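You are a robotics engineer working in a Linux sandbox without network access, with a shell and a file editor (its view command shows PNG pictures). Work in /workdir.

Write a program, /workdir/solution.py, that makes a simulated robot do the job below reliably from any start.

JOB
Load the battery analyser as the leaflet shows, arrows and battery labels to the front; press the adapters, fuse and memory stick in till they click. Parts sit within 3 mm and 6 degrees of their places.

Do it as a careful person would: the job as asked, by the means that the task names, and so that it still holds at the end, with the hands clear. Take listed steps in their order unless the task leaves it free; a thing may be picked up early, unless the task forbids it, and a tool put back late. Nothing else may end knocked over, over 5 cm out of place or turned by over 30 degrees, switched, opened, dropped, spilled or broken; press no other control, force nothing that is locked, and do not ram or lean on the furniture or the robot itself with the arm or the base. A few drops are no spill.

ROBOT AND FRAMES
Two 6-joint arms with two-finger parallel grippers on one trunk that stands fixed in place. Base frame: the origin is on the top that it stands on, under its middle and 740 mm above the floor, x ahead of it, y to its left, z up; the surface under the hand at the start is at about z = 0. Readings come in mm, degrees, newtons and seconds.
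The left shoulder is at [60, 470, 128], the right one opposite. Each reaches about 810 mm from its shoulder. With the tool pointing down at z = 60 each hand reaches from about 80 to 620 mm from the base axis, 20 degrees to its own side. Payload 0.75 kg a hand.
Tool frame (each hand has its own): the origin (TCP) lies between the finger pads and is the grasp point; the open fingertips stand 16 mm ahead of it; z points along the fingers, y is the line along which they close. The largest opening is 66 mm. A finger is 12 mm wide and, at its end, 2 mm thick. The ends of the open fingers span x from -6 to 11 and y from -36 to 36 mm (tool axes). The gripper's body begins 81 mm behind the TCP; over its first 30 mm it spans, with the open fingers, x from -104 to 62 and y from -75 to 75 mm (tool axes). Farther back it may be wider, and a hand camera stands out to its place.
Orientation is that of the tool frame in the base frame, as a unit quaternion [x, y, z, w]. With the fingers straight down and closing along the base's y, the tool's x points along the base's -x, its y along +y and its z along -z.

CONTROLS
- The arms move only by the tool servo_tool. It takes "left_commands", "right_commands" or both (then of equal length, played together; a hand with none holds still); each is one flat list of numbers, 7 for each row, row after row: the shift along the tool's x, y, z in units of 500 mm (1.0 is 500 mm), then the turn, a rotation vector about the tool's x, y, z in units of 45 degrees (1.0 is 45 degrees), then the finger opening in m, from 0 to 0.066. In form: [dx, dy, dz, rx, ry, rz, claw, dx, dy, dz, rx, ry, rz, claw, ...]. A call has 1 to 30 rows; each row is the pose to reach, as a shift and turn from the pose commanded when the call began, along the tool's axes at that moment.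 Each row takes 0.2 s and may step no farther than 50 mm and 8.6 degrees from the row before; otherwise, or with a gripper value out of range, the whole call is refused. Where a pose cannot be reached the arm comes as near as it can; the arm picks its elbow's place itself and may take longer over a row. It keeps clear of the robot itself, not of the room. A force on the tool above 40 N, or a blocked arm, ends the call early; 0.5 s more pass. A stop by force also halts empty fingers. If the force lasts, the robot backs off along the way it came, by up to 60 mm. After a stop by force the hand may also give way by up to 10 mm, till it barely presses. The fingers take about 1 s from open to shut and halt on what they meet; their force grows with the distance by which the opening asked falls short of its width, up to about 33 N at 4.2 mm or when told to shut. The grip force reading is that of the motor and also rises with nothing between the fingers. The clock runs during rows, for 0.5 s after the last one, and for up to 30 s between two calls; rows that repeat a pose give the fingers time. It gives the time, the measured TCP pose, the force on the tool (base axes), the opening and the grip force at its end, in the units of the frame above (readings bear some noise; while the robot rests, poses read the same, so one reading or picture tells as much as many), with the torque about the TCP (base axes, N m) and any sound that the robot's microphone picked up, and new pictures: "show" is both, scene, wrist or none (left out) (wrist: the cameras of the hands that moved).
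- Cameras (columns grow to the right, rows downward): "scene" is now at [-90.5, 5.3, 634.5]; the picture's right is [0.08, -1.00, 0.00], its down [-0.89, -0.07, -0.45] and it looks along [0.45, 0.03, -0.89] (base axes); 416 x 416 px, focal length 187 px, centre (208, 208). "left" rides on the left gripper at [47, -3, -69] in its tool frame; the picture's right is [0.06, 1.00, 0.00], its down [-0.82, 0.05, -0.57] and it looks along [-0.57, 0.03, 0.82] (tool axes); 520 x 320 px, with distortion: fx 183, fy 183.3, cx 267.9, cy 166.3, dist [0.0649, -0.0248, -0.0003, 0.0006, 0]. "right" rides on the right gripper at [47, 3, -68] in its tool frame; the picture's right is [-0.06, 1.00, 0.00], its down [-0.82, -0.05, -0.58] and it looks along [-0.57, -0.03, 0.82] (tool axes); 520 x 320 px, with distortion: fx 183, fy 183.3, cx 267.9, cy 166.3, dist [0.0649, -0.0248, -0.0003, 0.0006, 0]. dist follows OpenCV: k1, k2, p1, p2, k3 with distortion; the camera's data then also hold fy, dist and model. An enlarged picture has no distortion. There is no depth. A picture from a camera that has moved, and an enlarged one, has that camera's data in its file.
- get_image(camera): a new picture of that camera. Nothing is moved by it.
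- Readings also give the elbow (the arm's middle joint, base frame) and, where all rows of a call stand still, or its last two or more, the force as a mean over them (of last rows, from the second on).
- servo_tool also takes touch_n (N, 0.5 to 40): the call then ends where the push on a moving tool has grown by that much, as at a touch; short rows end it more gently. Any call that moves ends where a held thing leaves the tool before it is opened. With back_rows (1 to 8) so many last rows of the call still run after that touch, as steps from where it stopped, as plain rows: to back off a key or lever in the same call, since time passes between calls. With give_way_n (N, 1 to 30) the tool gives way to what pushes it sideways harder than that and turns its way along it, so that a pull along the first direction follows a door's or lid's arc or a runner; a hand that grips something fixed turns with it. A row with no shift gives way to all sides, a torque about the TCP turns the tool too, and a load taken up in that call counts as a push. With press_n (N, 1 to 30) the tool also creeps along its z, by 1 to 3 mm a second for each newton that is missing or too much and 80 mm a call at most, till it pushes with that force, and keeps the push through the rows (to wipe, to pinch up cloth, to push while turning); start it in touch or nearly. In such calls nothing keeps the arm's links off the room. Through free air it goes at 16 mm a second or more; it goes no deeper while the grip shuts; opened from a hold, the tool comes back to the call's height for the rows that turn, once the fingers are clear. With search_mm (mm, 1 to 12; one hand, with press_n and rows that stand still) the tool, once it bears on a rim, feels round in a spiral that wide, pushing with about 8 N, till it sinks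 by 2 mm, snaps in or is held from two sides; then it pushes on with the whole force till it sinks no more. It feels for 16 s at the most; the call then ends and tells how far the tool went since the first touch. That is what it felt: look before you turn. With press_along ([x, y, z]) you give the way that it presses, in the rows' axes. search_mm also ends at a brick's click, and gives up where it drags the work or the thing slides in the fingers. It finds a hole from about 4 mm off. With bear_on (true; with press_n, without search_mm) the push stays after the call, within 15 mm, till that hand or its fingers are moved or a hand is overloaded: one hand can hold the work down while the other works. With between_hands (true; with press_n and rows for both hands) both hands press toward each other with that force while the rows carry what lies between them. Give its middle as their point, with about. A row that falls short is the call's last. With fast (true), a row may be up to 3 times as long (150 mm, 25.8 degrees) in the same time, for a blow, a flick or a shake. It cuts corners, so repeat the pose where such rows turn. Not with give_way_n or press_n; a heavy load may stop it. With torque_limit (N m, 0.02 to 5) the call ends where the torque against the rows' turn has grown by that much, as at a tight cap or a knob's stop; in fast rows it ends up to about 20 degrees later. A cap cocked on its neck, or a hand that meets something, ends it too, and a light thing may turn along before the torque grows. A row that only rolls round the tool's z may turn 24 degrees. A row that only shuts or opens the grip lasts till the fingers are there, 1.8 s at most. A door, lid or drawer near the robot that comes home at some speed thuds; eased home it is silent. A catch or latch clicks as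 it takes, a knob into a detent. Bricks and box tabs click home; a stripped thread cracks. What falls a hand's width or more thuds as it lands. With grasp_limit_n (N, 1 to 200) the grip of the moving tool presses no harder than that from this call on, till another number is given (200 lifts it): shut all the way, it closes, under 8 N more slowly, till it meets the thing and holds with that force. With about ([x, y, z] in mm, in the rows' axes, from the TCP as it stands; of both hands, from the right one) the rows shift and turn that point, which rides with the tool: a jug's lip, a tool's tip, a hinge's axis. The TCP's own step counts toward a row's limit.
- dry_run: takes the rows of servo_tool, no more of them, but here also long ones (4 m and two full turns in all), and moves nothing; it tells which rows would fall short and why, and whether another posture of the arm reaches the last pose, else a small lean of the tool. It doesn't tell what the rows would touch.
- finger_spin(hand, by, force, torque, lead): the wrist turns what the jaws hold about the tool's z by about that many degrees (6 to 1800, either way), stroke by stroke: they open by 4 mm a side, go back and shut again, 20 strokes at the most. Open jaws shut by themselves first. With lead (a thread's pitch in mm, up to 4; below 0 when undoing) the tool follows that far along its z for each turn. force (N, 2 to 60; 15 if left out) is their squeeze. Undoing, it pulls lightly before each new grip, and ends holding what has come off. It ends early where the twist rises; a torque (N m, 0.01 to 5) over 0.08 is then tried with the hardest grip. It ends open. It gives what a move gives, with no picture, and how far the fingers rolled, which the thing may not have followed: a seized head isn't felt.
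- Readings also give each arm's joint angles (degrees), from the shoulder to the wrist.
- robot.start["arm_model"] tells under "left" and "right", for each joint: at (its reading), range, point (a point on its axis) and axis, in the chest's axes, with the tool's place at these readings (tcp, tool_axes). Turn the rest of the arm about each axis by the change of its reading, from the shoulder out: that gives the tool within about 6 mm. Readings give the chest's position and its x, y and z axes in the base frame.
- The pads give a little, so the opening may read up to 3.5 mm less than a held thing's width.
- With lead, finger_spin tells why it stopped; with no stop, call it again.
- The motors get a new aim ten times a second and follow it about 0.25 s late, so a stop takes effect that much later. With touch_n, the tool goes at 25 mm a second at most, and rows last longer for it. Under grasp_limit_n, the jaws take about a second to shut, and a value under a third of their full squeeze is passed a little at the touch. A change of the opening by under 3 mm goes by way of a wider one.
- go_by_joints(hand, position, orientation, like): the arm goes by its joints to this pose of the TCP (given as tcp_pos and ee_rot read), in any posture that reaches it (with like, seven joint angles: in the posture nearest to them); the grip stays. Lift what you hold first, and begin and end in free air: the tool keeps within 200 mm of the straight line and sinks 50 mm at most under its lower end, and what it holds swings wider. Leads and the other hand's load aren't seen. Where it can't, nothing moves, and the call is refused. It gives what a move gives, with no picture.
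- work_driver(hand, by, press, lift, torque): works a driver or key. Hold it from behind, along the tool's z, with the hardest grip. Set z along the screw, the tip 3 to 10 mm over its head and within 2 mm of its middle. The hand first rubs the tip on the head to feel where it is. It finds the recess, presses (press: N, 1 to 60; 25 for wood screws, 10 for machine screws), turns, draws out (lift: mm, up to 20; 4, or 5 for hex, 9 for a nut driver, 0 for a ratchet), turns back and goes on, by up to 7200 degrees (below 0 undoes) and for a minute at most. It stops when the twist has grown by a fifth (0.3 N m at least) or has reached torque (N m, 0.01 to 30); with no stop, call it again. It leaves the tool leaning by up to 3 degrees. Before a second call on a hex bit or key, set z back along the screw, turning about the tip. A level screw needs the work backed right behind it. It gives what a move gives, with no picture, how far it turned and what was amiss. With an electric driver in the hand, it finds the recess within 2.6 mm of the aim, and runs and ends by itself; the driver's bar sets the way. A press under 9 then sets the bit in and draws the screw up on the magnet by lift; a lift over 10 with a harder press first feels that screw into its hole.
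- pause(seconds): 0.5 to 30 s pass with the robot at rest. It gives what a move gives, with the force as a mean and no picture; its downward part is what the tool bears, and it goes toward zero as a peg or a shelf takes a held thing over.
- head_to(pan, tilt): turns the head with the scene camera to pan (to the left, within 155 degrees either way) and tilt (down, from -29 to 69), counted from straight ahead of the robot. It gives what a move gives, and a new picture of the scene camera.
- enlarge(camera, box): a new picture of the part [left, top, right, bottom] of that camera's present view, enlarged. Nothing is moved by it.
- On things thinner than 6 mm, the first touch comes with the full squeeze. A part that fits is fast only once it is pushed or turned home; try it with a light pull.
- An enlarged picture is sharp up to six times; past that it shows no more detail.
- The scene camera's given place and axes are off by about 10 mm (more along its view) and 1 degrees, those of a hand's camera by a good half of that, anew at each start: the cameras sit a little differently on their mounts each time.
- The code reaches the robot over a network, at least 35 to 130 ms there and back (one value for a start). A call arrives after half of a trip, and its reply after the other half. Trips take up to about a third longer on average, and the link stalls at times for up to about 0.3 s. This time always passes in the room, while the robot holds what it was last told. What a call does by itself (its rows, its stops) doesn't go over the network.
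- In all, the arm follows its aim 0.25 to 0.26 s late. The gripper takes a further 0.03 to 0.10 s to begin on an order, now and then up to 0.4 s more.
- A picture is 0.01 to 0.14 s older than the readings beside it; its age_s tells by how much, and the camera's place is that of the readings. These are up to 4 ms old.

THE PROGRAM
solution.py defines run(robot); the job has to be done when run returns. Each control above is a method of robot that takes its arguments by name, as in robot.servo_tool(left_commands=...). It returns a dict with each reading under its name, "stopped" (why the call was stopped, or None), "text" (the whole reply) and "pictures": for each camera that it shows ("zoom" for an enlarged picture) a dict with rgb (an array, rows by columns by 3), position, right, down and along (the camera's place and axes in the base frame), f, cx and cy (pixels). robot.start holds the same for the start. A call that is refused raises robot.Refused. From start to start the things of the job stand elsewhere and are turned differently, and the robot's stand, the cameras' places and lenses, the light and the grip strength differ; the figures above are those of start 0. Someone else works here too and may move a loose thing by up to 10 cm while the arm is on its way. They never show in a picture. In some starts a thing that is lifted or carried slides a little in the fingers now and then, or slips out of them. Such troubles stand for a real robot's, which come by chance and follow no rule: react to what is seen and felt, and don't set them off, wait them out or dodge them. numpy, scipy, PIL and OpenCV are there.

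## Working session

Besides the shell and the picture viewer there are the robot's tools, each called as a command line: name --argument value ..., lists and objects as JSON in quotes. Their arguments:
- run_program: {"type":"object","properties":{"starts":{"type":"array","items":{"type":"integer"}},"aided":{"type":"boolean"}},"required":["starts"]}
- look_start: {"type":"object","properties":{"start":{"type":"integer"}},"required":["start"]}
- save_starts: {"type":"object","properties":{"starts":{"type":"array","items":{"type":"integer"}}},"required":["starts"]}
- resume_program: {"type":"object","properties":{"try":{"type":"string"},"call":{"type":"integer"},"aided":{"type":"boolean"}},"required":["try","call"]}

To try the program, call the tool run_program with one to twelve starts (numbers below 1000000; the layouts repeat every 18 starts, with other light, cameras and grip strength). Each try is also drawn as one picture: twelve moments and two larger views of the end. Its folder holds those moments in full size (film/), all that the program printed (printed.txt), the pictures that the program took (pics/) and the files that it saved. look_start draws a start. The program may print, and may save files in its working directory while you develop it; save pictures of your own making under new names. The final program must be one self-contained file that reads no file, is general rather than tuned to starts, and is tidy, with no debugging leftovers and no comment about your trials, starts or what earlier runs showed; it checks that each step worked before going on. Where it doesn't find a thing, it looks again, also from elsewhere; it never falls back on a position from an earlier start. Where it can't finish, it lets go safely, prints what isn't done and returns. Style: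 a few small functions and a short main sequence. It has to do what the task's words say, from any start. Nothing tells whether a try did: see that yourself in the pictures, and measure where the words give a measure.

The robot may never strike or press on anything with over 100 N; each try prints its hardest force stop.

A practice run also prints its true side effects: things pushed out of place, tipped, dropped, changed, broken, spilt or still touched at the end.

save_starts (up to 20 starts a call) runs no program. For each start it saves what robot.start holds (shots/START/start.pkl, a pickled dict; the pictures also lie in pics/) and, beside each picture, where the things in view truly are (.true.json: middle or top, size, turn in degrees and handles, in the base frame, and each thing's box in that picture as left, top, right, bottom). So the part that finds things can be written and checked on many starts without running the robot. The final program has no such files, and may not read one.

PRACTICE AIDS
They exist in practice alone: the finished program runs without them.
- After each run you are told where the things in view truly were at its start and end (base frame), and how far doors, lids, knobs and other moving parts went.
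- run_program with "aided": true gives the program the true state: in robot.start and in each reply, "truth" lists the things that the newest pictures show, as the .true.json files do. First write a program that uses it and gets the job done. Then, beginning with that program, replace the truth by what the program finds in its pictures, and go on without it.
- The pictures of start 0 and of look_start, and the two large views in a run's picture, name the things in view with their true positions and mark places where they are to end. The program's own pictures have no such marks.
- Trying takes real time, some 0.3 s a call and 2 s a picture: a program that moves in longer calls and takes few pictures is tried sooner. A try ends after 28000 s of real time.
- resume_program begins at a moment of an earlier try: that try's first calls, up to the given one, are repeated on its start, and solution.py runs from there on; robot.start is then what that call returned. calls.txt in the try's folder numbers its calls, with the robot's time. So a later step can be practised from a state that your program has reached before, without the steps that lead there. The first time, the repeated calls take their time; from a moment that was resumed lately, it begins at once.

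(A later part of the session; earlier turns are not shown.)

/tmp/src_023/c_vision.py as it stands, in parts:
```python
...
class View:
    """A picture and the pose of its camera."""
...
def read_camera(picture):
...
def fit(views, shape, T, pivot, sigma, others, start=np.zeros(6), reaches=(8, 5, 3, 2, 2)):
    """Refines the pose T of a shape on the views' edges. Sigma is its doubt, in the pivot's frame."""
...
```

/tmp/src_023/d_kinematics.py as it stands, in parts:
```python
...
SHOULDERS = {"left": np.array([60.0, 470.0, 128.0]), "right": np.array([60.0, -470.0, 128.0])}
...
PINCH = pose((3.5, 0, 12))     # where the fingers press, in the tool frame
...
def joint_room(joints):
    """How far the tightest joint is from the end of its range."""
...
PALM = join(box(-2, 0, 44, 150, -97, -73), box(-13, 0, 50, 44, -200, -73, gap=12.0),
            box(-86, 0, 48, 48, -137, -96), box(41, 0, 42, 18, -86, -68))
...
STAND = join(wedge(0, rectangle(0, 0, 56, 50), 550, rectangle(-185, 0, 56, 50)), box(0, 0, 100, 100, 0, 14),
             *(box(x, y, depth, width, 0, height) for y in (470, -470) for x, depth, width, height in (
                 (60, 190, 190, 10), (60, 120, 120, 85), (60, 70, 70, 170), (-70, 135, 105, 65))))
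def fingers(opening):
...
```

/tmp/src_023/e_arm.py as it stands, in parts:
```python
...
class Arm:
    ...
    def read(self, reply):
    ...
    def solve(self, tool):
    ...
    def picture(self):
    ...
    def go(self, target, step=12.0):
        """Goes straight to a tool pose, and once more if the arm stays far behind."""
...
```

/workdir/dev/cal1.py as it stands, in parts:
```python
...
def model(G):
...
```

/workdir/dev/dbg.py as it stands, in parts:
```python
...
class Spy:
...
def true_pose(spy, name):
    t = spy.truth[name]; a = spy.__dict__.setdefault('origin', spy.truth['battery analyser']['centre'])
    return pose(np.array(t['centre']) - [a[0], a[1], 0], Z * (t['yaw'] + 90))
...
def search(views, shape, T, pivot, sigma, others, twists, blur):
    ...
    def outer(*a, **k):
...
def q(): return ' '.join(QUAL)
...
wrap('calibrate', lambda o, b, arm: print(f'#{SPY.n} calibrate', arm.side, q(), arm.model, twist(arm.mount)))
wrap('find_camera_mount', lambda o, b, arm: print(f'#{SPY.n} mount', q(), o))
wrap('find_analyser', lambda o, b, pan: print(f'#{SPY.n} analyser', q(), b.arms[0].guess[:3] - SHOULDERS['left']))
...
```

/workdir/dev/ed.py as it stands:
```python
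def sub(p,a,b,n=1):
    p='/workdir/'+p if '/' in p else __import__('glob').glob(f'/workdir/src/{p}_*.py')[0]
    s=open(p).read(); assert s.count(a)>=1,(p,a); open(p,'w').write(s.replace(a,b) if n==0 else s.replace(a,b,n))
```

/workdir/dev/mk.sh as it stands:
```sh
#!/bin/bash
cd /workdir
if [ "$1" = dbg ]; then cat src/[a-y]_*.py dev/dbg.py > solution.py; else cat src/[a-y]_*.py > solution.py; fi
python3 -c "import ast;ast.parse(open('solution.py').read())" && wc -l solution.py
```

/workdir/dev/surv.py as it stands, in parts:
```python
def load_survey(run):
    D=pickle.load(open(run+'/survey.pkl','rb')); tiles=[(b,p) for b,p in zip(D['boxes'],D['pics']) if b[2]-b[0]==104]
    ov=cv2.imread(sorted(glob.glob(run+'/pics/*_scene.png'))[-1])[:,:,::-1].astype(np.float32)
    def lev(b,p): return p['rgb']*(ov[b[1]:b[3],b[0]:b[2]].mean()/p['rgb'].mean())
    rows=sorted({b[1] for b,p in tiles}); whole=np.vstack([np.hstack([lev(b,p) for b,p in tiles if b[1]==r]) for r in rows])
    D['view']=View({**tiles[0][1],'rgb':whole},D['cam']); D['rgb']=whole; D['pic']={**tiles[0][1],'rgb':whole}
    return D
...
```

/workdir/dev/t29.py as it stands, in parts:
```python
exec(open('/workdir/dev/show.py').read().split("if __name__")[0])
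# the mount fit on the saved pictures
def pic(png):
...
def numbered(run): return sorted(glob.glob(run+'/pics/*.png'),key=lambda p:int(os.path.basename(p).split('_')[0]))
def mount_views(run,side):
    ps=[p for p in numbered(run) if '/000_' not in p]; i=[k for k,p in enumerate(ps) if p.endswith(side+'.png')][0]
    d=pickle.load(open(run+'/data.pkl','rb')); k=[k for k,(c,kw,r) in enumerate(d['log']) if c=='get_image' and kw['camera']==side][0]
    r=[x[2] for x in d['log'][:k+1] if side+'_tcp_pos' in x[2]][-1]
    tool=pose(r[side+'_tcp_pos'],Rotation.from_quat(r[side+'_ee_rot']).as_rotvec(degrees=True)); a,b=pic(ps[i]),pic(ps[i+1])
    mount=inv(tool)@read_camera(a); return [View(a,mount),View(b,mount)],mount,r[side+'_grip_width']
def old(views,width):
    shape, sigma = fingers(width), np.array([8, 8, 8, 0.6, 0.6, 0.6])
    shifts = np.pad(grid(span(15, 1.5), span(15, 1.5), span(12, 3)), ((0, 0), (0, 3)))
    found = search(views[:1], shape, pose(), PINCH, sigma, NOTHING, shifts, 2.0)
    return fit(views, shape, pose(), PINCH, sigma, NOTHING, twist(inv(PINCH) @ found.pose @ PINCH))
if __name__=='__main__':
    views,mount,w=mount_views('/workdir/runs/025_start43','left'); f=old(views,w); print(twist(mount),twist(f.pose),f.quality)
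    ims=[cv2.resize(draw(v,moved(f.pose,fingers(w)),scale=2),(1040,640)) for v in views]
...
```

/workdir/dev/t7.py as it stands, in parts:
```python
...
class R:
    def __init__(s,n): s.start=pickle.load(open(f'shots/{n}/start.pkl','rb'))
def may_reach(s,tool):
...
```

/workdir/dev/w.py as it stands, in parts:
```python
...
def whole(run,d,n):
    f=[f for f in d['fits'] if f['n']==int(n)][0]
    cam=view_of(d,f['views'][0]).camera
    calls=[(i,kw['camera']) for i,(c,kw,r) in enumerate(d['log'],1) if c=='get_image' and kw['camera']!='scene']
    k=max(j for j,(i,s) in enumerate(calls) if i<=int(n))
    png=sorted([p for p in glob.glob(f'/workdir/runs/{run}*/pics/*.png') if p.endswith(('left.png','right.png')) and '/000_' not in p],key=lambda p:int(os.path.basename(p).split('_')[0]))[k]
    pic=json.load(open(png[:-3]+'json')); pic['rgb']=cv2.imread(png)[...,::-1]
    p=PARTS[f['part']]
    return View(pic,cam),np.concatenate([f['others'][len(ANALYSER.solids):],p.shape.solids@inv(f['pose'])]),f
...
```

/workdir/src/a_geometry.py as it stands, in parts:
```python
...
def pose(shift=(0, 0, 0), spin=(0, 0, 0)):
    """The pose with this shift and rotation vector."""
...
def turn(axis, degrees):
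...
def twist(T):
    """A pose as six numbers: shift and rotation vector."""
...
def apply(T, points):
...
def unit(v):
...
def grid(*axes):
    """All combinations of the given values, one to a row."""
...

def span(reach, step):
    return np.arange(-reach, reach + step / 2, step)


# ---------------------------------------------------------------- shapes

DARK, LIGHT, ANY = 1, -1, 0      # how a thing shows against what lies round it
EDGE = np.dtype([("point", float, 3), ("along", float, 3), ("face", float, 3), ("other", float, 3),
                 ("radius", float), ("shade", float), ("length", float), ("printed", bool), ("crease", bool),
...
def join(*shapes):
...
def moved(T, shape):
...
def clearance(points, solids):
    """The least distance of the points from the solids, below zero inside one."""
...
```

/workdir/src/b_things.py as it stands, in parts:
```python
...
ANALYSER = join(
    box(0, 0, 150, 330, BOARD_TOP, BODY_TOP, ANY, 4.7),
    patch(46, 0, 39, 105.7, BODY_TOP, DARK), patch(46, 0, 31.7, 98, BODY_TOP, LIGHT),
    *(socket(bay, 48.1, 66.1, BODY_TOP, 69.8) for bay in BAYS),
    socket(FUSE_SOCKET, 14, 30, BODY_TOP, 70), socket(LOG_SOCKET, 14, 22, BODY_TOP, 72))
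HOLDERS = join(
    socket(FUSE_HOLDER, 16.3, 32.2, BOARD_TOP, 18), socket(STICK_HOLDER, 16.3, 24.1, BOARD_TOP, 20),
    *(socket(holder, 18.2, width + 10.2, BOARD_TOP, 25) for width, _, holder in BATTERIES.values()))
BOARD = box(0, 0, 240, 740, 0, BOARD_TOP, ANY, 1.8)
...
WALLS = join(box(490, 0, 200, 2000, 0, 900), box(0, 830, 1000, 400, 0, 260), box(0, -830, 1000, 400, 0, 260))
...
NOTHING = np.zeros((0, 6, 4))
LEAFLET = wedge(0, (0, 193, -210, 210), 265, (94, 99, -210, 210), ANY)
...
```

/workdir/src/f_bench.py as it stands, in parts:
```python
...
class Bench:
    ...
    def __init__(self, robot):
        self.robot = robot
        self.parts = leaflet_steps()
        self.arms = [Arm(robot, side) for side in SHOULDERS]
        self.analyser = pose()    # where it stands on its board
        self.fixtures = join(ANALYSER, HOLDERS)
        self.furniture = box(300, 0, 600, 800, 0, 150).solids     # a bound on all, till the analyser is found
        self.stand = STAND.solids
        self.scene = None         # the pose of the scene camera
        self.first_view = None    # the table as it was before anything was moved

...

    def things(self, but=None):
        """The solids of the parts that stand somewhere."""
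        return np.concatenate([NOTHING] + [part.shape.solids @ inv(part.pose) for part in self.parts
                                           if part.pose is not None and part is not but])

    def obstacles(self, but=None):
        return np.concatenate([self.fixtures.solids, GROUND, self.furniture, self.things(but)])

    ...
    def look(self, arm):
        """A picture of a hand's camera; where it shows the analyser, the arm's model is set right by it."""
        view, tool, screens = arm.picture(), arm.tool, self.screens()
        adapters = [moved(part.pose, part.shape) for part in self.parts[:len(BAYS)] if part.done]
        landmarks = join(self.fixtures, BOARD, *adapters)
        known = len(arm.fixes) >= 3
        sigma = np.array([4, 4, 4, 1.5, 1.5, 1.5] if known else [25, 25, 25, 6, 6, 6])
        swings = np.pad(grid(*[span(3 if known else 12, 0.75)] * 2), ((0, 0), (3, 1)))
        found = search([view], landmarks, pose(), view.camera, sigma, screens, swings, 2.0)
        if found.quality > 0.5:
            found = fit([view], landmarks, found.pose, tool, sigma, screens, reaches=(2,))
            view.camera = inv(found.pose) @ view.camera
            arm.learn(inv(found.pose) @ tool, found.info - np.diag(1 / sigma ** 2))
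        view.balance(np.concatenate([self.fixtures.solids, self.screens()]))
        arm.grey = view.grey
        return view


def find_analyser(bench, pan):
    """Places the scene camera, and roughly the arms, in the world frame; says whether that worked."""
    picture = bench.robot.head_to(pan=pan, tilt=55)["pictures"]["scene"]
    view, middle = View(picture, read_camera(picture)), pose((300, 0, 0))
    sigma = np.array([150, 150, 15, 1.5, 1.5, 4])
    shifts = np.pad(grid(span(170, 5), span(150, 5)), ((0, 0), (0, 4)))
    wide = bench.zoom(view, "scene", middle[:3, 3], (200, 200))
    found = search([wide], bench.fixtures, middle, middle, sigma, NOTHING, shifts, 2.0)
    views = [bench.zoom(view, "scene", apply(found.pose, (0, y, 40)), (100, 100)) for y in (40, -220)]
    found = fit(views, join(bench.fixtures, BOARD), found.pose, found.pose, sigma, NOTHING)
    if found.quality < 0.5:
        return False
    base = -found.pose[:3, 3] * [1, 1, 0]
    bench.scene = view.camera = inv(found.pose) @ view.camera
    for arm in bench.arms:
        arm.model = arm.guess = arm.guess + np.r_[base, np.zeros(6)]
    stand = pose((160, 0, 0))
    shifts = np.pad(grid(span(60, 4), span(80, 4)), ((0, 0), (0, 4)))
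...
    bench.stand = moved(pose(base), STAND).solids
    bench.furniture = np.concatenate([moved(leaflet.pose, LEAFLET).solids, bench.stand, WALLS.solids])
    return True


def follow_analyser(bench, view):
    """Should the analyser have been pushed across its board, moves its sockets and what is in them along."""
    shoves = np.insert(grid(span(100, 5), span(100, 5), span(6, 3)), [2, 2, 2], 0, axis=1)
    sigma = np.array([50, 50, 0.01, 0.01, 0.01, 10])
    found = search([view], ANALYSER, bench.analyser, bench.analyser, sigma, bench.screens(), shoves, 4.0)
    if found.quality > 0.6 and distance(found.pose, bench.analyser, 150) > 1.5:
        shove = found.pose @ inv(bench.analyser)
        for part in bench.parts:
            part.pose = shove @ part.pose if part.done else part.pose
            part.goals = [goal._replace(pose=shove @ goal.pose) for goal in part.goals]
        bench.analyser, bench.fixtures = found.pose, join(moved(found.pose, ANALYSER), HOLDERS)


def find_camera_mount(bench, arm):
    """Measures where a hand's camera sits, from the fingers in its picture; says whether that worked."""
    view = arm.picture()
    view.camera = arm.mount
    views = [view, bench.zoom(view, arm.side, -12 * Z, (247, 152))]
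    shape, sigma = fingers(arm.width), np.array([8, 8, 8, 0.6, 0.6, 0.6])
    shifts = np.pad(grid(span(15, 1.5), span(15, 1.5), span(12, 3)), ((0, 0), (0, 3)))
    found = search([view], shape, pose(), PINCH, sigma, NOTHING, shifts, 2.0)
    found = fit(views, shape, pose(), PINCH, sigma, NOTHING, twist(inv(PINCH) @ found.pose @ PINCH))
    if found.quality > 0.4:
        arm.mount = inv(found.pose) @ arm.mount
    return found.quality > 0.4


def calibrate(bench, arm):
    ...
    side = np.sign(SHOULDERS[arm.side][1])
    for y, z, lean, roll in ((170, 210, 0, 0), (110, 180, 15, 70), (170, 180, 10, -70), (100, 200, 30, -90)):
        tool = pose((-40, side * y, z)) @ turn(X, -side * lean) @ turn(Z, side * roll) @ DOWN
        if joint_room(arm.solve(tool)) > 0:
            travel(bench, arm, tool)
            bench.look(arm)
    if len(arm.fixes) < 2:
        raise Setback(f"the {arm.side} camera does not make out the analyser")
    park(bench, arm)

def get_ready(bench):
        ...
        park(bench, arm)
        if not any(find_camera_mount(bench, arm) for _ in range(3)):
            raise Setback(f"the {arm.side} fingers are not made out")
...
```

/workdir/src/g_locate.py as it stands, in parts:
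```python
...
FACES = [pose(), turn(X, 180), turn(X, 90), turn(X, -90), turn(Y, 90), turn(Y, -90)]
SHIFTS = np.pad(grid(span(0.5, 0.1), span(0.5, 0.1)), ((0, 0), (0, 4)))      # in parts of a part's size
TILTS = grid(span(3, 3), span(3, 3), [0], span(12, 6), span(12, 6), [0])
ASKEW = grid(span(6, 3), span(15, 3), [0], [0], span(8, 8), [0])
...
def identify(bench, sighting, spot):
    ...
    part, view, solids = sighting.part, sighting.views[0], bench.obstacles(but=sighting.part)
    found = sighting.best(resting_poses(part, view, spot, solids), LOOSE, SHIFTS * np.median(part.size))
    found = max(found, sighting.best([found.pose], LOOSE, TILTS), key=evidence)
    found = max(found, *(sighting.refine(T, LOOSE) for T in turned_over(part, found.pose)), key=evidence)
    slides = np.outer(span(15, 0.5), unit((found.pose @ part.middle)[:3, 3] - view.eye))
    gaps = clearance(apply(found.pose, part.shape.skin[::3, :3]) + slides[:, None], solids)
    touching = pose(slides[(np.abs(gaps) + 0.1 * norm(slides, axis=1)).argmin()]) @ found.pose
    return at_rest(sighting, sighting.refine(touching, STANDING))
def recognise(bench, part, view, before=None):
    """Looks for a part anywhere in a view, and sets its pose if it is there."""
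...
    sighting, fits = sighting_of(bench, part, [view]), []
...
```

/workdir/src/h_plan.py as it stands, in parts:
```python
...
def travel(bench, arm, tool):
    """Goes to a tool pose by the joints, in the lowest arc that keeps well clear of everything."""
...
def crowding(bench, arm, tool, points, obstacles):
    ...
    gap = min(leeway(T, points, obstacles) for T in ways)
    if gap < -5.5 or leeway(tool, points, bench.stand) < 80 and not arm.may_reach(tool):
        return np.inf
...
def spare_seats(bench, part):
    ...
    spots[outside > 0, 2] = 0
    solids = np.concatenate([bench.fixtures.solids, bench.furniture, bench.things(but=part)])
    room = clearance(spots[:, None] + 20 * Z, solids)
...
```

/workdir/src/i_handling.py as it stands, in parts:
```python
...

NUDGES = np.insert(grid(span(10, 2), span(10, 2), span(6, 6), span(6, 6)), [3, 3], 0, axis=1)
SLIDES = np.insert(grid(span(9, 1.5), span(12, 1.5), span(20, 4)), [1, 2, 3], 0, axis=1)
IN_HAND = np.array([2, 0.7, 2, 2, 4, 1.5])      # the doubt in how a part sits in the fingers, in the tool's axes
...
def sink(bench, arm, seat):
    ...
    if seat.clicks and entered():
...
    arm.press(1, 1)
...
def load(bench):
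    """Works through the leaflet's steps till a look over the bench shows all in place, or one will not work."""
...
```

View /workdir/view/a.png

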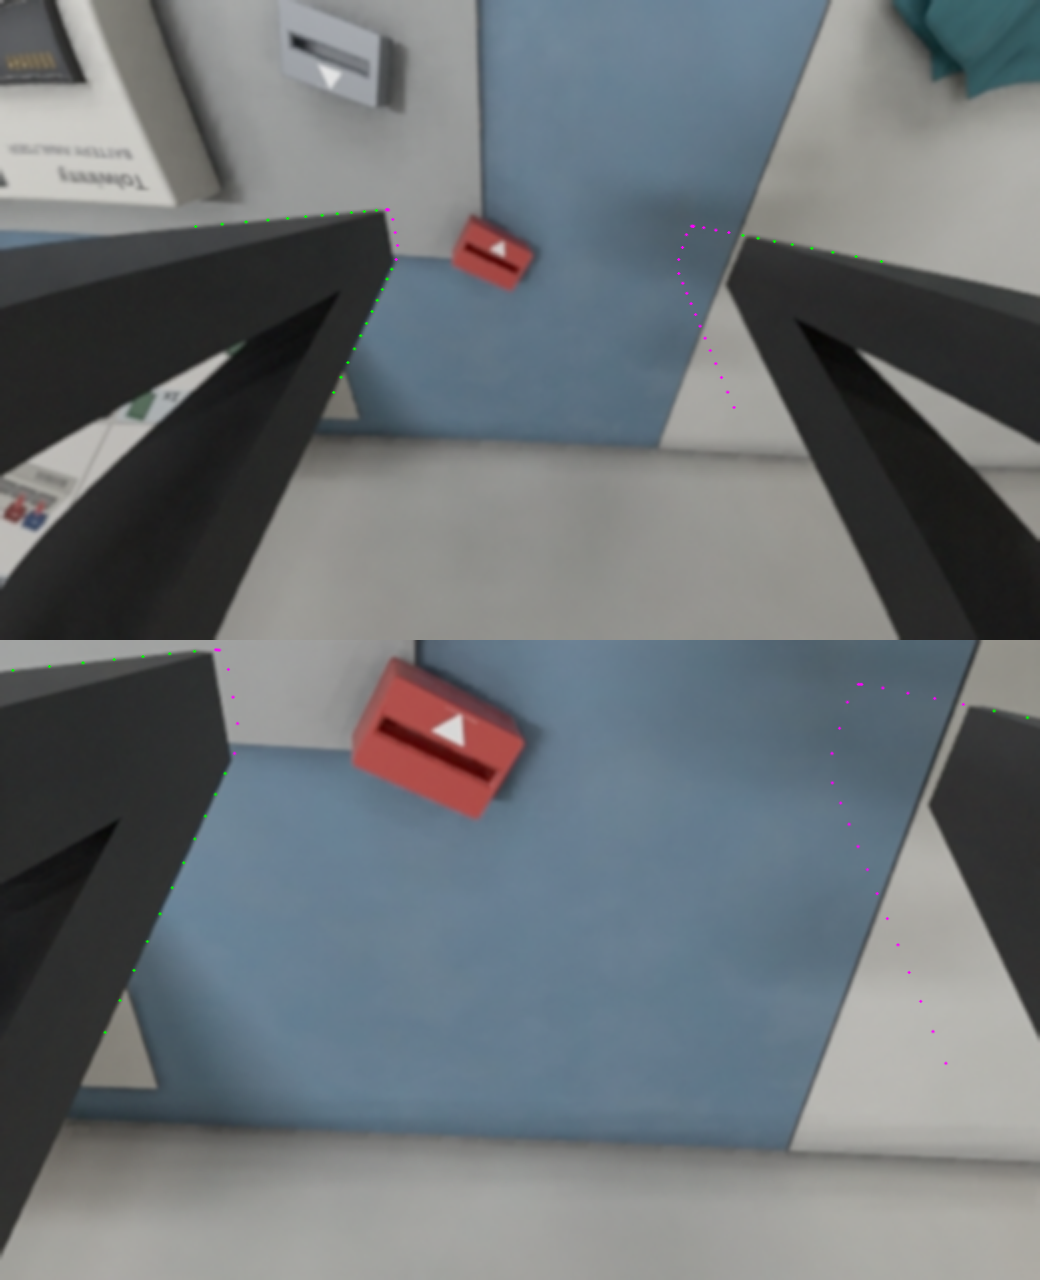

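```bash
cd /workdir; ls shots | tr '\n' ' '; cat > /tmp/t.py <<'EOF'
exec(open('/workdir/dev/t29.py').read().split("if __name__=='__main__':\n    views")[0])
views,mount,w=mount_views('/workdir/runs/025_start43','left')
shape, sigma = fingers(w), np.array([8, 8, 8, 0.6, 0.6, 0.6])
shifts = np.pad(grid(span(21, 1.5), span(21, 1.5), span(24, 2)), ((0, 0), (0, 3)))
t=time.time(); f = search(views[:1], shape, pose(), PINCH, sigma, NOTHING, shifts, 2.0); print(twist(f.pose),f.quality,time.time()-t)
f=fit(views, shape, pose(), PINCH, sigma, NOTHING, twist(inv(PINCH) @ f.pose @ PINCH)); print(twist(f.pose),f.quality)
EOF
python3 /tmp/t.py
```

```text
0 1 10 11 12 13 14 15 16 17 2 3 4 5 6 7 8 9 [ 14.15   5.26 -17.53   0.13   0.45   0.61] 0.9716531475739191 0.8106441497802734
[ 14.15   5.35 -17.41   0.35   0.57   0.71] 0.9811839836183267
```

save_starts --starts '[2000,2001,2002,2003,2004,2005,2006,2007,2008,2009,2010,2011,2012,2013,2014,2015,2016,2017,2018,2019]'

```text
shots/2000: start.pkl, pics/000_scene.true.json, pics/000_right.true.json, pics/000_left.true.json
shots/2001: start.pkl, pics/000_scene.true.json, pics/000_right.true.json, pics/000_left.true.json
shots/2002: start.pkl, pics/000_scene.true.json, pics/000_right.true.json, pics/000_left.true.json
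shots/2003: start.pkl, pics/000_scene.true.json, pics/000_right.true.json, pics/000_left.true.json
shots/2004: start.pkl, pics/000_scene.true.json, pics/000_right.true.json, pics/000_left.true.json
shots/2005: start.pkl, pics/000_scene.true.json, pics/000_right.true.json, pics/000_left.true.json
shots/2006: start.pkl, pics/000_scene.true.json, pics/000_right.true.json, pics/000_left.true.json
shots/2007: start.pkl, pics/000_scene.true.json, pics/000_right.true.json, pics/000_left.true.json
shots/2008: start.pkl, pics/000_scene.true.json, pics/000_right.true.json, pics/000_left.true.json
shots/2009: start.pkl, pics/000_scene.true.json, pics/000_right.true.json, pics/000_left.true.json
shots/2010: start.pkl, pics/000_scene.true.json, pics/000_right.true.json, pics/000_left.true.json
shots/2011: start.pkl, pics/000_scene.true.json, pics/000_right.true.json, pics/000_left.true.json
shots/2012: start.pkl, pics/000_scene.true.json, pics/000_right.true.json, pics/000_left.true.json
shots/2013: start.pkl, pics/000_scene.true.json, pics/000_right.true.json, pics/000_left.true.json
shots/2014: start.pkl, pics/000_scene.true.json, pics/000_right.true.json, pics/000_left.true.json
shots/2015: start.pkl, pics/000_scene.true.json, pics/000_right.true.json, pics/000_left.true.json
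shots/2016: start.pkl, pics/000_scene.true.json, pics/000_right.true.json, pics/000_left.true.json
shots/2017: start.pkl, pics/000_scene.true.json, pics/000_right.true.json, pics/000_left.true.json
shots/2018: start.pkl, pics/000_scene.true.json, pics/000_right.true.json, pics/000_left.true.json
shots/2019: start.pkl, pics/000_scene.true.json, pics/000_right.true.json, pics/000_left.true.json
```

```bash
cd /workdir; cat > dev/t30.py <<'EOF'
exec(open('/workdir/dev/t29.py').read().split("if __name__=='__main__':\n    views")[0])
# the spread of the mount's error over the saved starts
out=[]
for s in sorted(glob.glob('/workdir/shots/*')):
    st=pickle.load(open(s+'/start.pkl','rb'))
    for side in ('left','right'):
        tool=pose(st[side+'_tcp_pos'],Rotation.from_quat(st[side+'_ee_rot']).as_rotvec(degrees=True)); p=st['pictures'][side]
        v=View(p,inv(tool)@read_camera(p)); shape, sigma = fingers(st[side+'_grip_width']), np.array([8, 8, 8, 0.6, 0.6, 0.6])
        shifts = np.pad(grid(span(24, 2), span(24, 2), span(27, 3)), ((0, 0), (0, 3)))
        f = search([v], shape, pose(), PINCH, sigma, NOTHING, shifts, 2.0); out.append(np.r_[twist(inv(PINCH)@f.pose@PINCH),f.quality])
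        if f.quality<.88 or np.abs(out[-1][:3]).max()>12: print(s[-4:],side,out[-1])
out=np.array(out); print(len(out),out.mean(0),out.std(0),np.abs(out).max(0))
EOF
python3 dev/t30.py
```

```text
ts/0 left [-1.36 -6.33  6.74 -0.03  0.1   0.18  0.86]
2006 left [14.18  3.29 -7.15 -0.06 -0.09  0.1   0.93]
2009 left [  8.12   0.74 -13.06  -0.16   0.24   0.43   0.91]
2010 left [  0.03   3.16 -13.34   0.22   0.12  -0.3    0.95]
ts/4 left [ 9.3   1.05  6.18  0.3   0.11 -0.49  0.86]
ts/9 right [-6.21 -0.18 12.21 -0.25 -0.17  0.44  0.95]
76 [-0.83 -0.53  0.45 -0.01  0.01  0.02  0.94] [4.82 3.29 5.48 0.23 0.2  0.33 0.02] [14.18  9.29 13.34  0.57  0.52  0.89  0.97]
```

```bash
cd /workdir; cat > dev/t31.py <<'EOF'
exec(open('/workdir/dev/t29.py').read().split("if __name__=='__main__':\n    views")[0])
# how surely the first looks of a hand's camera catch the analyser
LM=join(ANALYSER,HOLDERS,BOARD); sigma=np.array([25,25,25,6,6,6.]); rng=np.random.default_rng(1)
def cases():
    for run in sorted(glob.glob('/workdir/runs/02[35]*')):
        d=pickle.load(open(run+'/data.pkl','rb')); a=next(t['centre'] for c,kw,r in d['log'] for t in r.get('truth') or [] if t['name']=='battery analyser')
        ps=[p for p in numbered(run) if '/000_' not in p]; first=[k for k,p in enumerate(ps) if p.endswith('scene.png')]
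        hand=[p for p in ps[first[0]:(first[1] if len(first)>1 else None)] if p.endswith(('left.png','right.png'))]
        for k,p in enumerate(hand):
            P=pic(p); cam=pose((-a[0],-a[1],0))@read_camera(P); side='left' if 'left' in p else 'right'
            mount=pose((47,-3,-69),(-28.2,-26.3,83.4)) if side=='left' else pose((47,3,-68),(-26.8,-28.7,90.2))
            yield run[-11:],k,P,cam,np.concatenate([fingers(66).solids,PALM.solids[:3]])@mount
def S0(v,s): return search([v],LM,pose(),v.camera,sigma,s,np.pad(grid(*[span(12,.75)]*2),((0,0),(3,1))),2.0)
def S1(v,s): return search([v],LM,pose(),v.camera,sigma,s,np.pad(grid(span(15,1.5),span(15,1.5),span(9,3)),((0,0),(3,0))),3.0)
def S2(v,s): return search([v],LM,pose(),pose(v.eye),sigma,s,np.insert(grid(span(56,4),span(56,4),span(10,2.5)),[2,2,2],0,axis=1),2.5)
def S3(v,s):
    f=S0(v,s); return search([v],LM,f.pose,v.camera,sigma,s,np.pad(grid(*[span(3,.75)]*2),((0,0),(3,1))),2.0)
def S4(v,s): return search([v],LM,pose(),v.camera,sigma,s,np.pad(grid(span(15,1),span(15,1),span(9,3)),((0,0),(3,0))),2.0)
def S5(v,s):
    f=S2(v,s); return search([v],LM,f.pose,v.camera,sigma,s,np.pad(grid(*[span(3,.75)]*2),((0,0),(3,1))),2.0)
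def S6(v,s): return search([v],LM,pose(),pose(v.eye),sigma,s,np.insert(grid(span(56,4),span(56,4),span(4,4),span(4,4),span(8,4)),[2],0,axis=1),3)
if __name__=='__main__':
  tags=sys.argv[1:]; res=[]; T={t:0 for t in tags}
  for run,k,P,cam,scr in list(cases())[::2]+list(cases())[1::6]:
    cam=pose(np.r_[rng.normal(0,14,2),0])@cam; v=View(P,cam); s=scr@inv(cam); q=[]
    for t in tags:
        t0=time.time(); q.append(globals()[t](v,s).quality); T[t]+=time.time()-t0
    res.append([k%4]+q)
  res=np.array(res)
  for k in range(4): r=res[res[:,0]==k,1:]; print(k,len(r),'ok',(r>.66).mean(0),'wrong but >0.5',((r>.5)&(r<=.66)).sum(0))
  print({t:round(x/len(res),2) for t,x in T.items()})
EOF
timeout 550 python3 dev/t31.py S0 S1 S2 S3 S4 S5
```

```text
0 33 ok [0.76 0.91 0.91 0.88 0.88 0.94] wrong but >0.5 [4 1 1 1 1 1]
1 11 ok [0.64 1.   1.   0.91 0.82 1.  ] wrong but >0.5 [1 0 0 0 1 0]
2 33 ok [0.88 0.94 0.97 0.94 0.91 1.  ] wrong but >0.5 [2 0 0 1 3 0]
3 11 ok [0.91 1.   1.   1.   1.   1.  ] wrong but >0.5 [0 0 0 0 0 0]
{'S0': 0.36, 'S1': 0.49, 'S2': 0.78, 'S3': 0.54, 'S4': 0.71, 'S5': 0.9}
```

```bash
cd /workdir; cat > dev/ends.py <<'EOF'
import glob,sys,pickle,numpy as np
# the true end state of aided runs: largest offset / angle per part
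G={'blue adapter':(-22,112.5,74),'red adapter':(-22,37.5,74),'yellow adapter':(-22,-37.5,74),'grey adapter':(-22,-112.5,74),'white battery':(-22,112.5,100),'black battery':(-22,37.5,105),'green battery':(-22,-37.5,98.5),'orange battery':(-22,-112.5,102.5),'blade fuse':(48,-85,74),'memory stick':(48,-135,86)}
for pre in sys.argv[1:]:
  for run in sorted(glob.glob(f'/workdir/runs/{pre}*')):
    d=pickle.load(open(run+'/data.pkl','rb')); T={}
    for c,kw,r in d['log']: T.update({t['name']:t for t in r.get('truth') or []})
    if not T: continue
    a=T['battery analyser']; out=[]
    for k,g in G.items():
        t=T[k]; e=np.array(t['centre'])-[a['centre'][0],a['centre'][1],0]-g; y=(t['yaw']-a['yaw']+180)%360-180
        if 'fuse' in k: y=(y+90)%180-90
        out.append(f"{np.linalg.norm(e):.1f}/{y:.0f}/{t['tilt']}")
    print(run.split('/')[-1],' '.join(out))
EOF
python3 dev/ends.py 025 023 022 021; python3 dev/sinks.py 025 | grep -o "^025_start[0-9]*\|bla.fus.*" | paste - - | cut -c1-150; cat runs/025*/printed.txt runs/023_start{0,2,13,14,17}/printed.txt | grep -o "\(look_at\|in_hand\) a0\.[0-9]" | cut -d' ' -f2 | sort | uniq -c
```

```text
025_start37 208.7/123/0 296.8/22/0 466.4/-116/0 480.6/124/13 354.0/0/0 367.0/0/0 290.4/0/0 147.8/0/0 330.0/-71/0 115.9/0/0
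025_start39 0.5/0/0 0.5/-1/0 0.5/0/0 0.5/0/0 1.1/0/0 0.5/0/0 0.7/0/0 0.7/0/0 0.0/-1/1 1.0/-1/2
025_start41 0.5/0/0 0.5/0/0 0.5/0/0 0.5/1/0 0.5/0/0 0.5/0/0 0.7/0/0 0.7/0/0 0.0/-1/1 1.4/1/3
025_start42 0.5/0/0 0.5/0/0 0.5/0/0 1.1/0/0 1.1/0/0 1.1/0/0 0.7/0/0 0.7/0/0 1.0/0/0 1.0/0/1
025_start43 152.7/-117/0 370.3/-28/11 395.2/63/8 397.9/166/0 354.0/0/0 367.0/0/0 290.4/0/0 147.8/0/0 263.7/-9/0 115.9/0/0
025_start44 0.5/0/0 0.5/0/0 1.1/0/1 0.5/0/0 0.5/0/0 0.5/0/0 0.7/0/1 0.7/0/0 0.0/-1/0 1.0/0/2
025_start45 1.1/0/0 0.5/0/0 0.5/0/0 0.5/0/0 0.5/0/0 0.5/0/0 0.7/0/0 0.7/0/0 0.0/0/1 0.0/1/1
025_start46 0.5/0/0 0.5/0/0 0.5/0/0 0.5/0/0 0.5/0/0 1.1/0/0 0.7/0/0 0.7/0/0 0.0/0/1 1.0/0/1
025_start47 0.5/0/0 0.5/0/0 0.5/0/0 0.5/0/0 0.5/0/0 1.1/0/0 1.2/0/0 0.7/0/0 1.0/-1/2 2.0/0/4
025_start48 0.5/0/0 0.5/0/0 0.5/0/0 0.5/1/0 0.5/0/0 0.5/0/0 0.7/0/0 0.7/0/0 0.0/0/0 0.0/0/1
025_start52 0.5/0/0 0.5/0/0 0.5/0/0 0.5/0/0 0.5/0/0 0.5/0/0 0.7/0/0 0.7/1/0 0.0/0/1 1.0/1/4
023_start0 0.5/0/0 0.5/0/0 0.5/0/0 0.5/0/0 0.5/1/0 0.5/0/0 0.7/0/0 0.7/0/0 0.0/0/1 1.0/0/2
023_start1 10.1/0/0 4.3/0/1 3.4/0/0 10.1/0/0 10.0/0/0 4.7/0/1 3.4/0/0 9.4/0/0 281.1/35/0 118.3/5/0
023_start13 1.1/0/0 0.5/0/0 0.5/0/0 0.5/0/0 1.1/0/0 1.1/0/0 1.2/0/0 0.7/0/0 0.0/0/1 1.0/1/2
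023_start14 1.1/0/0 0.5/0/0 0.5/0/0 0.5/0/0 1.1/0/0 1.1/0/0 1.2/0/0 0.7/0/0 0.0/0/0 1.0/0/1
023_start17 0.5/0/0 0.5/0/0 0.5/0/0 1.1/0/0 0.5/0/0 1.1/0/0 0.7/0/0 1.2/0/0 1.0/0/1 1.0/0/3
023_start2 0.5/0/0 0.5/0/0 0.5/0/0 0.5/1/0 0.5/0/0 0.5/0/0 0.7/0/0 0.7/0/0 0.0/-1/2 1.0/0/2
022_start15 0.5/0/0 0.5/0/0 0.5/0/0 0.5/0/0 0.5/0/0 0.5/0/0 0.7/0/0 0.7/0/0 0.0/0/0 0.0/0/1
021_start4 0.5/0/0 0.5/0/0 0.5/0/0 1.1/0/2 0.5/0/0 0.5/0/0 0.7/0/0 1.2/0/2 0.0/1/1 0.0/0/2
025_start37	025_start39
bla.fus#375 5:4.8/1.1/t1 20*:-1.1/0.6/t1  | mem.sti#406 5:3.1/0.7/t1 20*:-3.1/2.7/t3	025_start41
bla.fus#455 5:5.5/0.3/t1 20*:-1.6/0.5/t2  | mem.sti#488 5:5.7/0.4/t1 20*:-1.0/3.3/t3	025_start42
bla.fus#434 5:5.4/0.2/t1 20*:-1.0/0.2/t1  | mem.sti#470 5:3.0/0.4/t0 20*:-2.6/2.1/t2	025_start43
025_start44	bla.fus#378 5:4.2/0.3/t1 20*:-1.8/0.7/t1  | mem.sti#412 5:3.6/0.7/t2 20*:-2.1/1.6/t3
025_start45	bla.fus#549 5:4.9/0.6/t1 20*:-1.9/0.9/t1  | mem.sti#591 5:5.3/0.2/t0 20*:-0.6/2.1/t2
025_start46	bla.fus#421 5:5.3/0.5/t1 20*:-1.0/0.1/t1  | mem.sti#452 5:4.5/0.1/t0 20*:-1.3/1.7/t1
025_start47	bla.fus#440 5:3.8/0.4/t2 20*:-3.8/1.9/t2  | mem.sti#472 5:3.7/0.9/t2 20*:-2.7/4.9/t7
025_start48	bla.fus#399 5:5.4/0.2/t0 20*:-0.6/0.4/t0  | mem.sti#434 5:3.4/0.5/t0 20*:-2.1/1.6/t1
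025_start52	bla.fus#544 5:4.6/0.4/t1 20*:-1.8/0.7/t1  | mem.sti#577 5:4.6/0.2/t1 20*:-1.7/3.7/t4
      6 a0.0
     14 a0.6
    327 a0.7
    441 a0.8
    102 a0.9
```

```bash
cd /workdir; cat > /tmp/t.py <<'EOF'
import pickle,numpy as np
for run,n in (('025_start47',472),('025_start52',577)):
    d=pickle.load(open(f'/workdir/runs/{run}/data.pkl','rb'))
    for k in range(n-1,n+4):
        c,kw,r=d['log'][k]; print(k+1,c,{a:(b if 'commands' not in a else np.round(b[-7:],4).tolist()) for a,b in kw.items()},r['time_s'],r['right_tcp_pos'],r['right_ee_rot'],r['right_force'],[(t['centre'],t['tilt']) for t in r['truth'] if 'stick' in t['name']])
EOF
python3 /tmp/t.py; sed -n '470,474p' runs/025_start47/calls.txt | cut -c1-150
```

```text
472 servo_tool {'right_commands': [0.0, 0.0, 0.0, -0.0, -0.0, -0.0, 0.0], 'press_n': 5, 'press_along': [-0.13045613840046644, 0.004566873938865819, 0.9914435635052885]} 652.9 [313.1, -81.0, 118.2] [0.708, 0.703, 0.059, -0.045] [-1.1, -1.9, 8.8] [([315.0, -83.0, 91.0], 2)]
473 servo_tool {'right_commands': [0.0, -0.0, 0.0, 0.0, -0.0, -0.0, 0.0], 'press_n': 20, 'press_along': [-0.13182653809039216, 0.00291406425278036, 0.9912685166414964]} 655.5 [314.1, -77.9, 111.8] [0.708, 0.701, 0.071, -0.051] [0.8, -2.2, 23.5] [([316.0, -81.0, 86.0], 7)]
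474 servo_tool {'right_commands': [0.0, 0.0, 0.0, -0.0, -0.0, -0.0, 0.0], 'press_n': 1, 'press_along': [-0.15703090416133197, -0.0057058191250503225, 0.9875772064838206]} 657.1 [313.1, -78.4, 111.9] [0.708, 0.702, 0.065, -0.05] [-3.4, -5.3, 2.0] [([315.0, -82.0, 86.0], 6)]
475 servo_tool {'right_commands': [-0.0, 0.0, 0.0, 0.0, -0.0, 0.0, 0.023]} 658.9 [313.1, -78.4, 112.0] [0.708, 0.702, 0.064, -0.049] [0.4, 0.8, 1.1] [([315.0, -82.0, 86.0], 4)]
476 servo_tool {'right_commands': [0.0047, 0.0094, -0.1185, -0.0276, 0.026, 0.0105, 0.023]} 661.0 [313.8, -86.9, 152.7] [0.711, 0.7, 0.057, -0.046] [0.2, 0.6, -7.2] [([315.0, -82.0, 86.0], 4)]
577 servo_tool {'right_commands': [0.0, 0.0, -0.0, -0.0, -0.0, 0.0, 0.0], 'press_n': 5, 'press_along': [-0.06456928171952259, 0.003988266354824167, 0.9979052568203597]} 653.6 [264.3, -139.3, 121.6] [0.713, 0.7, 0.015, -0.044] [1.1, 0.7, 10.3] [([265.0, -134.0, 91.0], 1)]
578 servo_tool {'right_commands': [-0.0, 0.0, 0.0, 0.0, 0.0, -0.0, 0.0], 'press_n': 20, 'press_along': [-0.06902895136796258, 0.0030182096260868083, 0.9976100913100733]} 656.2 [264.6, -136.3, 115.1] [0.712, 0.7, 0.026, -0.046] [0.7, -0.9, 23.3] [([266.0, -132.0, 86.0], 4)]
579 servo_tool {'right_commands': [0.0, 0.0, 0.0, 0.0, -0.0, 0.0, 0.0], 'press_n': 1, 'press_along': [-0.0878200279235053, -0.009317812004857998, 0.9960927773430328]} 657.8 [263.3, -137.1, 115.4] [0.713, 0.7, 0.018, -0.045] [-2.4, -3.2, -0.5] [([265.0, -133.0, 86.0], 4)]
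580 servo_tool {'right_commands': [0.0, 0.0, 0.0, 0.0, -0.0, -0.0, 0.0232]} 660.0 [263.2, -137.2, 115.4] [0.712, 0.7, 0.018, -0.045] [1.8, 2.0, 1.0] [([265.0, -133.0, 86.0], 4)]
581 servo_tool {'right_commands': [0.0041, -0.0001, -0.1132, -0.017, 0.0296, 0.0047, 0.0232]} 661.9 [263.4, -140.9, 159.0] [0.713, 0.7, 0.01, -0.042] [0.6, 1.7, -7.5] [([265.0, -133.0, 86.0], 4)]
470 649.2 s get_image
471 649.4 s enlarge
472 652.9 s servo_tool
473 655.5 s servo_tool
474 657.1 s servo_tool
```

```bash
cd /workdir; cat > solution.py <<'EOF'
import numpy as np
from scipy.spatial.transform import Rotation as R
def run(robot):
    r = robot.start
    def show(tag, r): print(tag, r['right_tcp_pos'], r['right_force'], r.get('heard'), [(t['centre'], t['tilt']) for t in r['truth'] if 'stick' in t['name']])
    def press(r, f, n):
        r = robot.servo_tool(right_commands=[0.0] * 7 * n, press_n=f, press_along=(-R.from_quat(r['right_ee_rot']).as_matrix()[2]).tolist()); show(f, r); return r
    show('start', r)
    for f in (7, 9, 11, 13, 15, 17, 20):
        r = press(r, f, 10)
        if 'snap' in str(r.get('heard')): break
    r = press(r, 1, 5)
    show('open', robot.servo_tool(right_commands=[0, 0, 0, 0, 0, 0, 0.023] * 3))
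EOF
```

```text
(no output)
```

resume_program --try "025_start47" --call 472 --aided true

```text
start 47: the program ran to its end; ended at 663 s after 4 calls; force stops 0; side effects: none; picture: runs/027_start47/film.png
truly, at the start (base frame, mm): white battery middle [267.0, -184.0, 36.0], turned -90.0 degrees; black battery middle [192.0, -269.0, 41.0], turned -90.0 degrees; green battery middle [267.0, -269.0, 35.0], turned -90.0 degrees; orange battery middle [192.0, -184.0, 39.0], turned -90.0 degrees; blue adapter middle [142.0, 208.0, 21.0], turned -36.0 degrees; red adapter middle [379.0, 413.0, 22.0], turned 7.0 degrees; yellow adapter middle [392.0, 337.0, 21.0], turned -140.0 degrees; grey adapter middle [210.0, 379.0, 22.0], turned 151.0 degrees; memory stick middle [342.0, -184.0, 34.0], turned -90.0 degrees; blade fuse middle [312.0, -377.0, 14.0], turned -59.0 degrees; battery analyser middle [267.0, 51.0, 40.0], turned -90.0 degrees; analyser leaflet middle [507.0, 35.0, 133.0], turned -91.0 degrees; analyser board middle [267.0, 51.0, 12.0], turned -90.0 degrees
truly, at the end (base frame, mm): white battery middle [245.0, 164.0, 100.0], turned -90.0 degrees; black battery middle [245.0, 89.0, 105.0], turned -90.0 degrees; green battery middle [245.0, 14.0, 99.0], turned -90.0 degrees; orange battery middle [245.0, -61.0, 102.0], turned -90.0 degrees; blue adapter middle [245.0, 164.0, 74.0], turned -90.0 degrees; red adapter middle [245.0, 89.0, 74.0], turned -90.0 degrees; yellow adapter middle [245.0, 14.0, 74.0], turned -90.0 degrees; grey adapter middle [245.0, -61.0, 74.0], turned -90.0 degrees; memory stick middle [315.0, -83.0, 86.0], turned -90.0 degrees; blade fuse middle [315.0, -34.0, 74.0], turned -91.0 degrees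; battery analyser middle [267.0, 51.0, 40.0], turned -90.0 degrees; analyser board middle [267.0, 51.0, 12.0], turned -90.0 degrees; analyser leaflet middle [507.0, 35.0, 133.0], turned -91.0 degrees
start [312.4, -80.6, 122.3] [-0.1, 1.2, 10.2] None [([315.0, -83.0, 91.0], 1)]
7 [312.7, -80.6, 120.9] [2.5, 0.6, 10.4] None [([315.0, -83.0, 90.0], 1)]
9 [312.9, -80.6, 117.2] [0.7, 1.2, 10.7] snap [([315.0, -83.0, 86.0], 2)]
1 [312.9, -80.6, 117.1] [-3.2, -3.9, 2.8] None [([315.0, -83.0, 86.0], 2)]
open [312.9, -80.6, 117.1] [0.5, 0.5, 0.7] None [([315.0, -83.0, 86.0], 2)]
```

```bash
cd /workdir; cat > /tmp/e2.py <<'EOF'
exec(open('/workdir/dev/ed.py').read())
sub('f','''        self.stand = STAND.solids
''','')
sub('f','''    def things(self, but=None):''','''    def stand(self):
        """The solids of the robot's own pole and feet."""
        base = np.mean([arm.model[:3] - SHOULDERS[arm.side] for arm in self.arms], 0)
        return STAND.solids @ pose(-base)

    def things(self, but=None):''')
sub('f','GROUND, self.furniture, self.things(but)])','GROUND, self.furniture, self.stand(), self.things(but)])')
sub('f','''        known = len(arm.fixes) >= 3
        sigma = np.array([4, 4, 4, 1.5, 1.5, 1.5] if known else [25, 25, 25, 6, 6, 6])
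        swings = np.pad(grid(*[span(3 if known else 12, 0.75)] * 2), ((0, 0), (3, 1)))
        found = search([view], landmarks, pose(), view.camera, sigma, screens, swings, 2.0)
        if found.quality > 0.5:
''','''        rough, sigma = pose(), np.array([4, 4, 4, 1.5, 1.5, 1.5])
        if len(arm.fixes) < 3:
            sigma = np.array([25, 25, 25, 6, 6, 6])
            rough = search([view], landmarks, rough, pose(view.eye), sigma, screens, slides(56, 4, 10, 2.5), 2.5).pose
        swings = grid([0], [0], [0], span(3, 0.75), span(3, 0.75), [0])
        found = search([view], landmarks, rough, view.camera, sigma, screens, swings, 2.0)
        if found.quality > 0.6:
''')
sub('a','''def span(reach, step):
    return np.arange(-reach, reach + step / 2, step)
''','''def span(reach, step):
    return np.arange(-reach, reach + step / 2, step)


def slides(reach, step, yaw=0, yaw_step=1):
    """A grid of twists in the plane of x and y."""
    return grid(span(reach, step), span(reach, step), [0], [0], [0], span(yaw, yaw_step))
''')
sub('f','''    shifts = np.pad(grid(span(170, 5), span(150, 5)), ((0, 0), (0, 4)))
''','')
sub('f','sigma, NOTHING, shifts, 2.0)\n    views = [bench.zoom','sigma, NOTHING, slides(170, 5), 2.0)\n    views = [bench.zoom')
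sub('f','''    stand = pose((160, 0, 0))
    shifts = np.pad(grid(span(60, 4), span(80, 4)), ((0, 0), (0, 4)))
    leaflet = search([view], LEAFLET, stand, stand, [40, 50, 0.1, 0.1, 0.1, 5], bench.fixtures.solids, shifts, 1.2)
    bench.stand = moved(pose(base), STAND).solids
    bench.furniture = np.concatenate([moved(leaflet.pose, LEAFLET).solids, bench.stand, WALLS.solids])
''','''    behind, sigma = pose(160 * X), [40, 50, 0.1, 0.1, 0.1, 5]
    leaflet = search([view], LEAFLET, behind, behind, sigma, bench.fixtures.solids, slides(72, 4), 1.2)
    bench.furniture = join(moved(leaflet.pose, LEAFLET), WALLS).solids
''')
sub('f','''    shoves = np.insert(grid(span(100, 5), span(100, 5), span(6, 3)), [2, 2, 2], 0, axis=1)
    sigma = np.array([50, 50, 0.01, 0.01, 0.01, 10])
    found = search([view], ANALYSER, bench.analyser, bench.analyser, sigma, bench.screens(), shoves, 4.0)
''','''    sigma = np.array([50, 50, 0.01, 0.01, 0.01, 10])
    found = search([view], ANALYSER, bench.analyser, bench.analyser, sigma, bench.screens(), slides(100, 5, 6, 3), 4.0)
''')
sub('f','''def find_camera_mount(bench, arm):
    """Measures where a hand's camera sits, from the fingers in its picture; says whether that worked."""
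    view = arm.picture()
''','''def find_camera_mount(bench, arm, roll):
    """Measures where a hand's camera sits, from the fingers in its picture; says whether that worked."""
    arm.go(arm.tool @ turn(Z, roll))
    view = arm.picture()
''')
sub('f','shifts = np.pad(grid(span(15, 1.5), span(15, 1.5), span(12, 3)), ((0, 0), (0, 3)))','shifts = grid(span(24, 2), span(24, 2), span(27, 3), [0], [0], [0])')
sub('f','''    if found.quality > 0.4:
        arm.mount = inv(found.pose) @ arm.mount
    return found.quality > 0.4''','''    if found.quality > 0.75:
        arm.mount = inv(found.pose) @ arm.mount
    return found.quality > 0.75''')
sub('f','find_camera_mount(bench, arm) for _ in range(3))','find_camera_mount(bench, arm, roll) for roll in (0, 30, -60, 30))')
sub('f','''in ((170, 210, 0, 0), (110, 180, 15, 70), (170, 180, 10, -70), (100, 200, 30, -90)):''','''in ((110, 180, 15, 70), (170, 210, 0, 0), (170, 180, 10, -70), (100, 200, 30, -90)) * 2:''')
sub('f','''        if joint_room(arm.solve(tool)) > 0:
            travel(bench, arm, tool)
            bench.look(arm)
''','''        if len(arm.fixes) < 4 and joint_room(arm.solve(tool)) > 0:
            with suppress(Setback):
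                travel(bench, arm, tool)
                bench.look(arm)
''')
sub('g','''SHIFTS = np.pad(grid(span(0.5, 0.1), span(0.5, 0.1)), ((0, 0), (0, 4)))      # in parts of a part's size
''','')
sub('g','SHIFTS * np.median(part.size))','slides(0.5, 0.1) * np.median(part.size))')
sub('g','''    slides = np.outer(span(15, 0.5), unit((found.pose @ part.middle)[:3, 3] - view.eye))
    gaps = clearance(apply(found.pose, part.shape.skin[::3, :3]) + slides[:, None], solids)
    touching = pose(slides[(np.abs(gaps) + 0.1 * norm(slides, axis=1)).argmin()]) @ found.pose''',
'''    shifts = np.outer(span(15, 0.5), unit((found.pose @ part.middle)[:3, 3] - view.eye))
    gaps = clearance(apply(found.pose, part.shape.skin[::3, :3]) + shifts[:, None], solids)
    touching = pose(shifts[(np.abs(gaps) + 0.1 * norm(shifts, axis=1)).argmin()]) @ found.pose''')
sub('g','''    screens = np.concatenate([bench.furniture, bench.screens(but=part), NOTHING if before else bench.fixtures.solids])''',
'''    fixtures = NOTHING if before else bench.fixtures.solids
    screens = np.concatenate([bench.furniture, bench.stand(), bench.screens(but=part), fixtures])''')
sub('h','bench.stand) < 80','bench.stand()) < 80')
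sub('h','bench.furniture, bench.things(but=part)])','bench.furniture, bench.stand(), bench.things(but=part)])')
sub('i','NUDGES = np.insert(grid(span(10, 2), span(10, 2), span(6, 6), span(6, 6)), [3, 3], 0, axis=1)','NUDGES = grid(span(10, 2), span(10, 2), span(6, 6), [0], [0], span(6, 6))')
sub('i','SLIDES = np.insert(grid(span(9, 1.5), span(12, 1.5), span(20, 4)), [1, 2, 3], 0, axis=1)','SLIPS = grid(span(9, 1.5), [0], span(12, 1.5), [0], span(20, 4), [0])')
sub('i','SLIDES','SLIPS',0)
sub('i','clicked = clicked or arm.press(20, 2) or arm.press(27, 2)','clicked = clicked or any(arm.press(force, 2) for force in (10, 14, 20, 27))')
sub('dev/dbg.py',"lambda o, b, arm: print(f'#{SPY.n} mount'","lambda o, b, arm, roll: print(f'#{SPY.n} mount'")
EOF
python3 /tmp/e2.py; dev/mk.sh dbg; awk 'length>120{print FILENAME": "FNR}' src/*.py; python3 -c "
import numpy as np
exec(open('/workdir/dev/lib.py').read())
a=np.insert(grid(span(9, 1.5), span(12, 1.5), span(20, 4)), [1, 2, 3], 0, axis=1); print(np.allclose(a,SLIPS))
a=np.insert(grid(span(10, 2), span(10, 2), span(6, 6), span(6, 6)), [3, 3], 0, axis=1); print(np.allclose(a,NUDGES), slides(.5,.1).shape)
print(np.allclose(moved(pose((3,4,5)),STAND).solids, STAND.solids@pose((-3,-4,-5))))"
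```

```text
1518 solution.py
True
True (121, 6)
True
```

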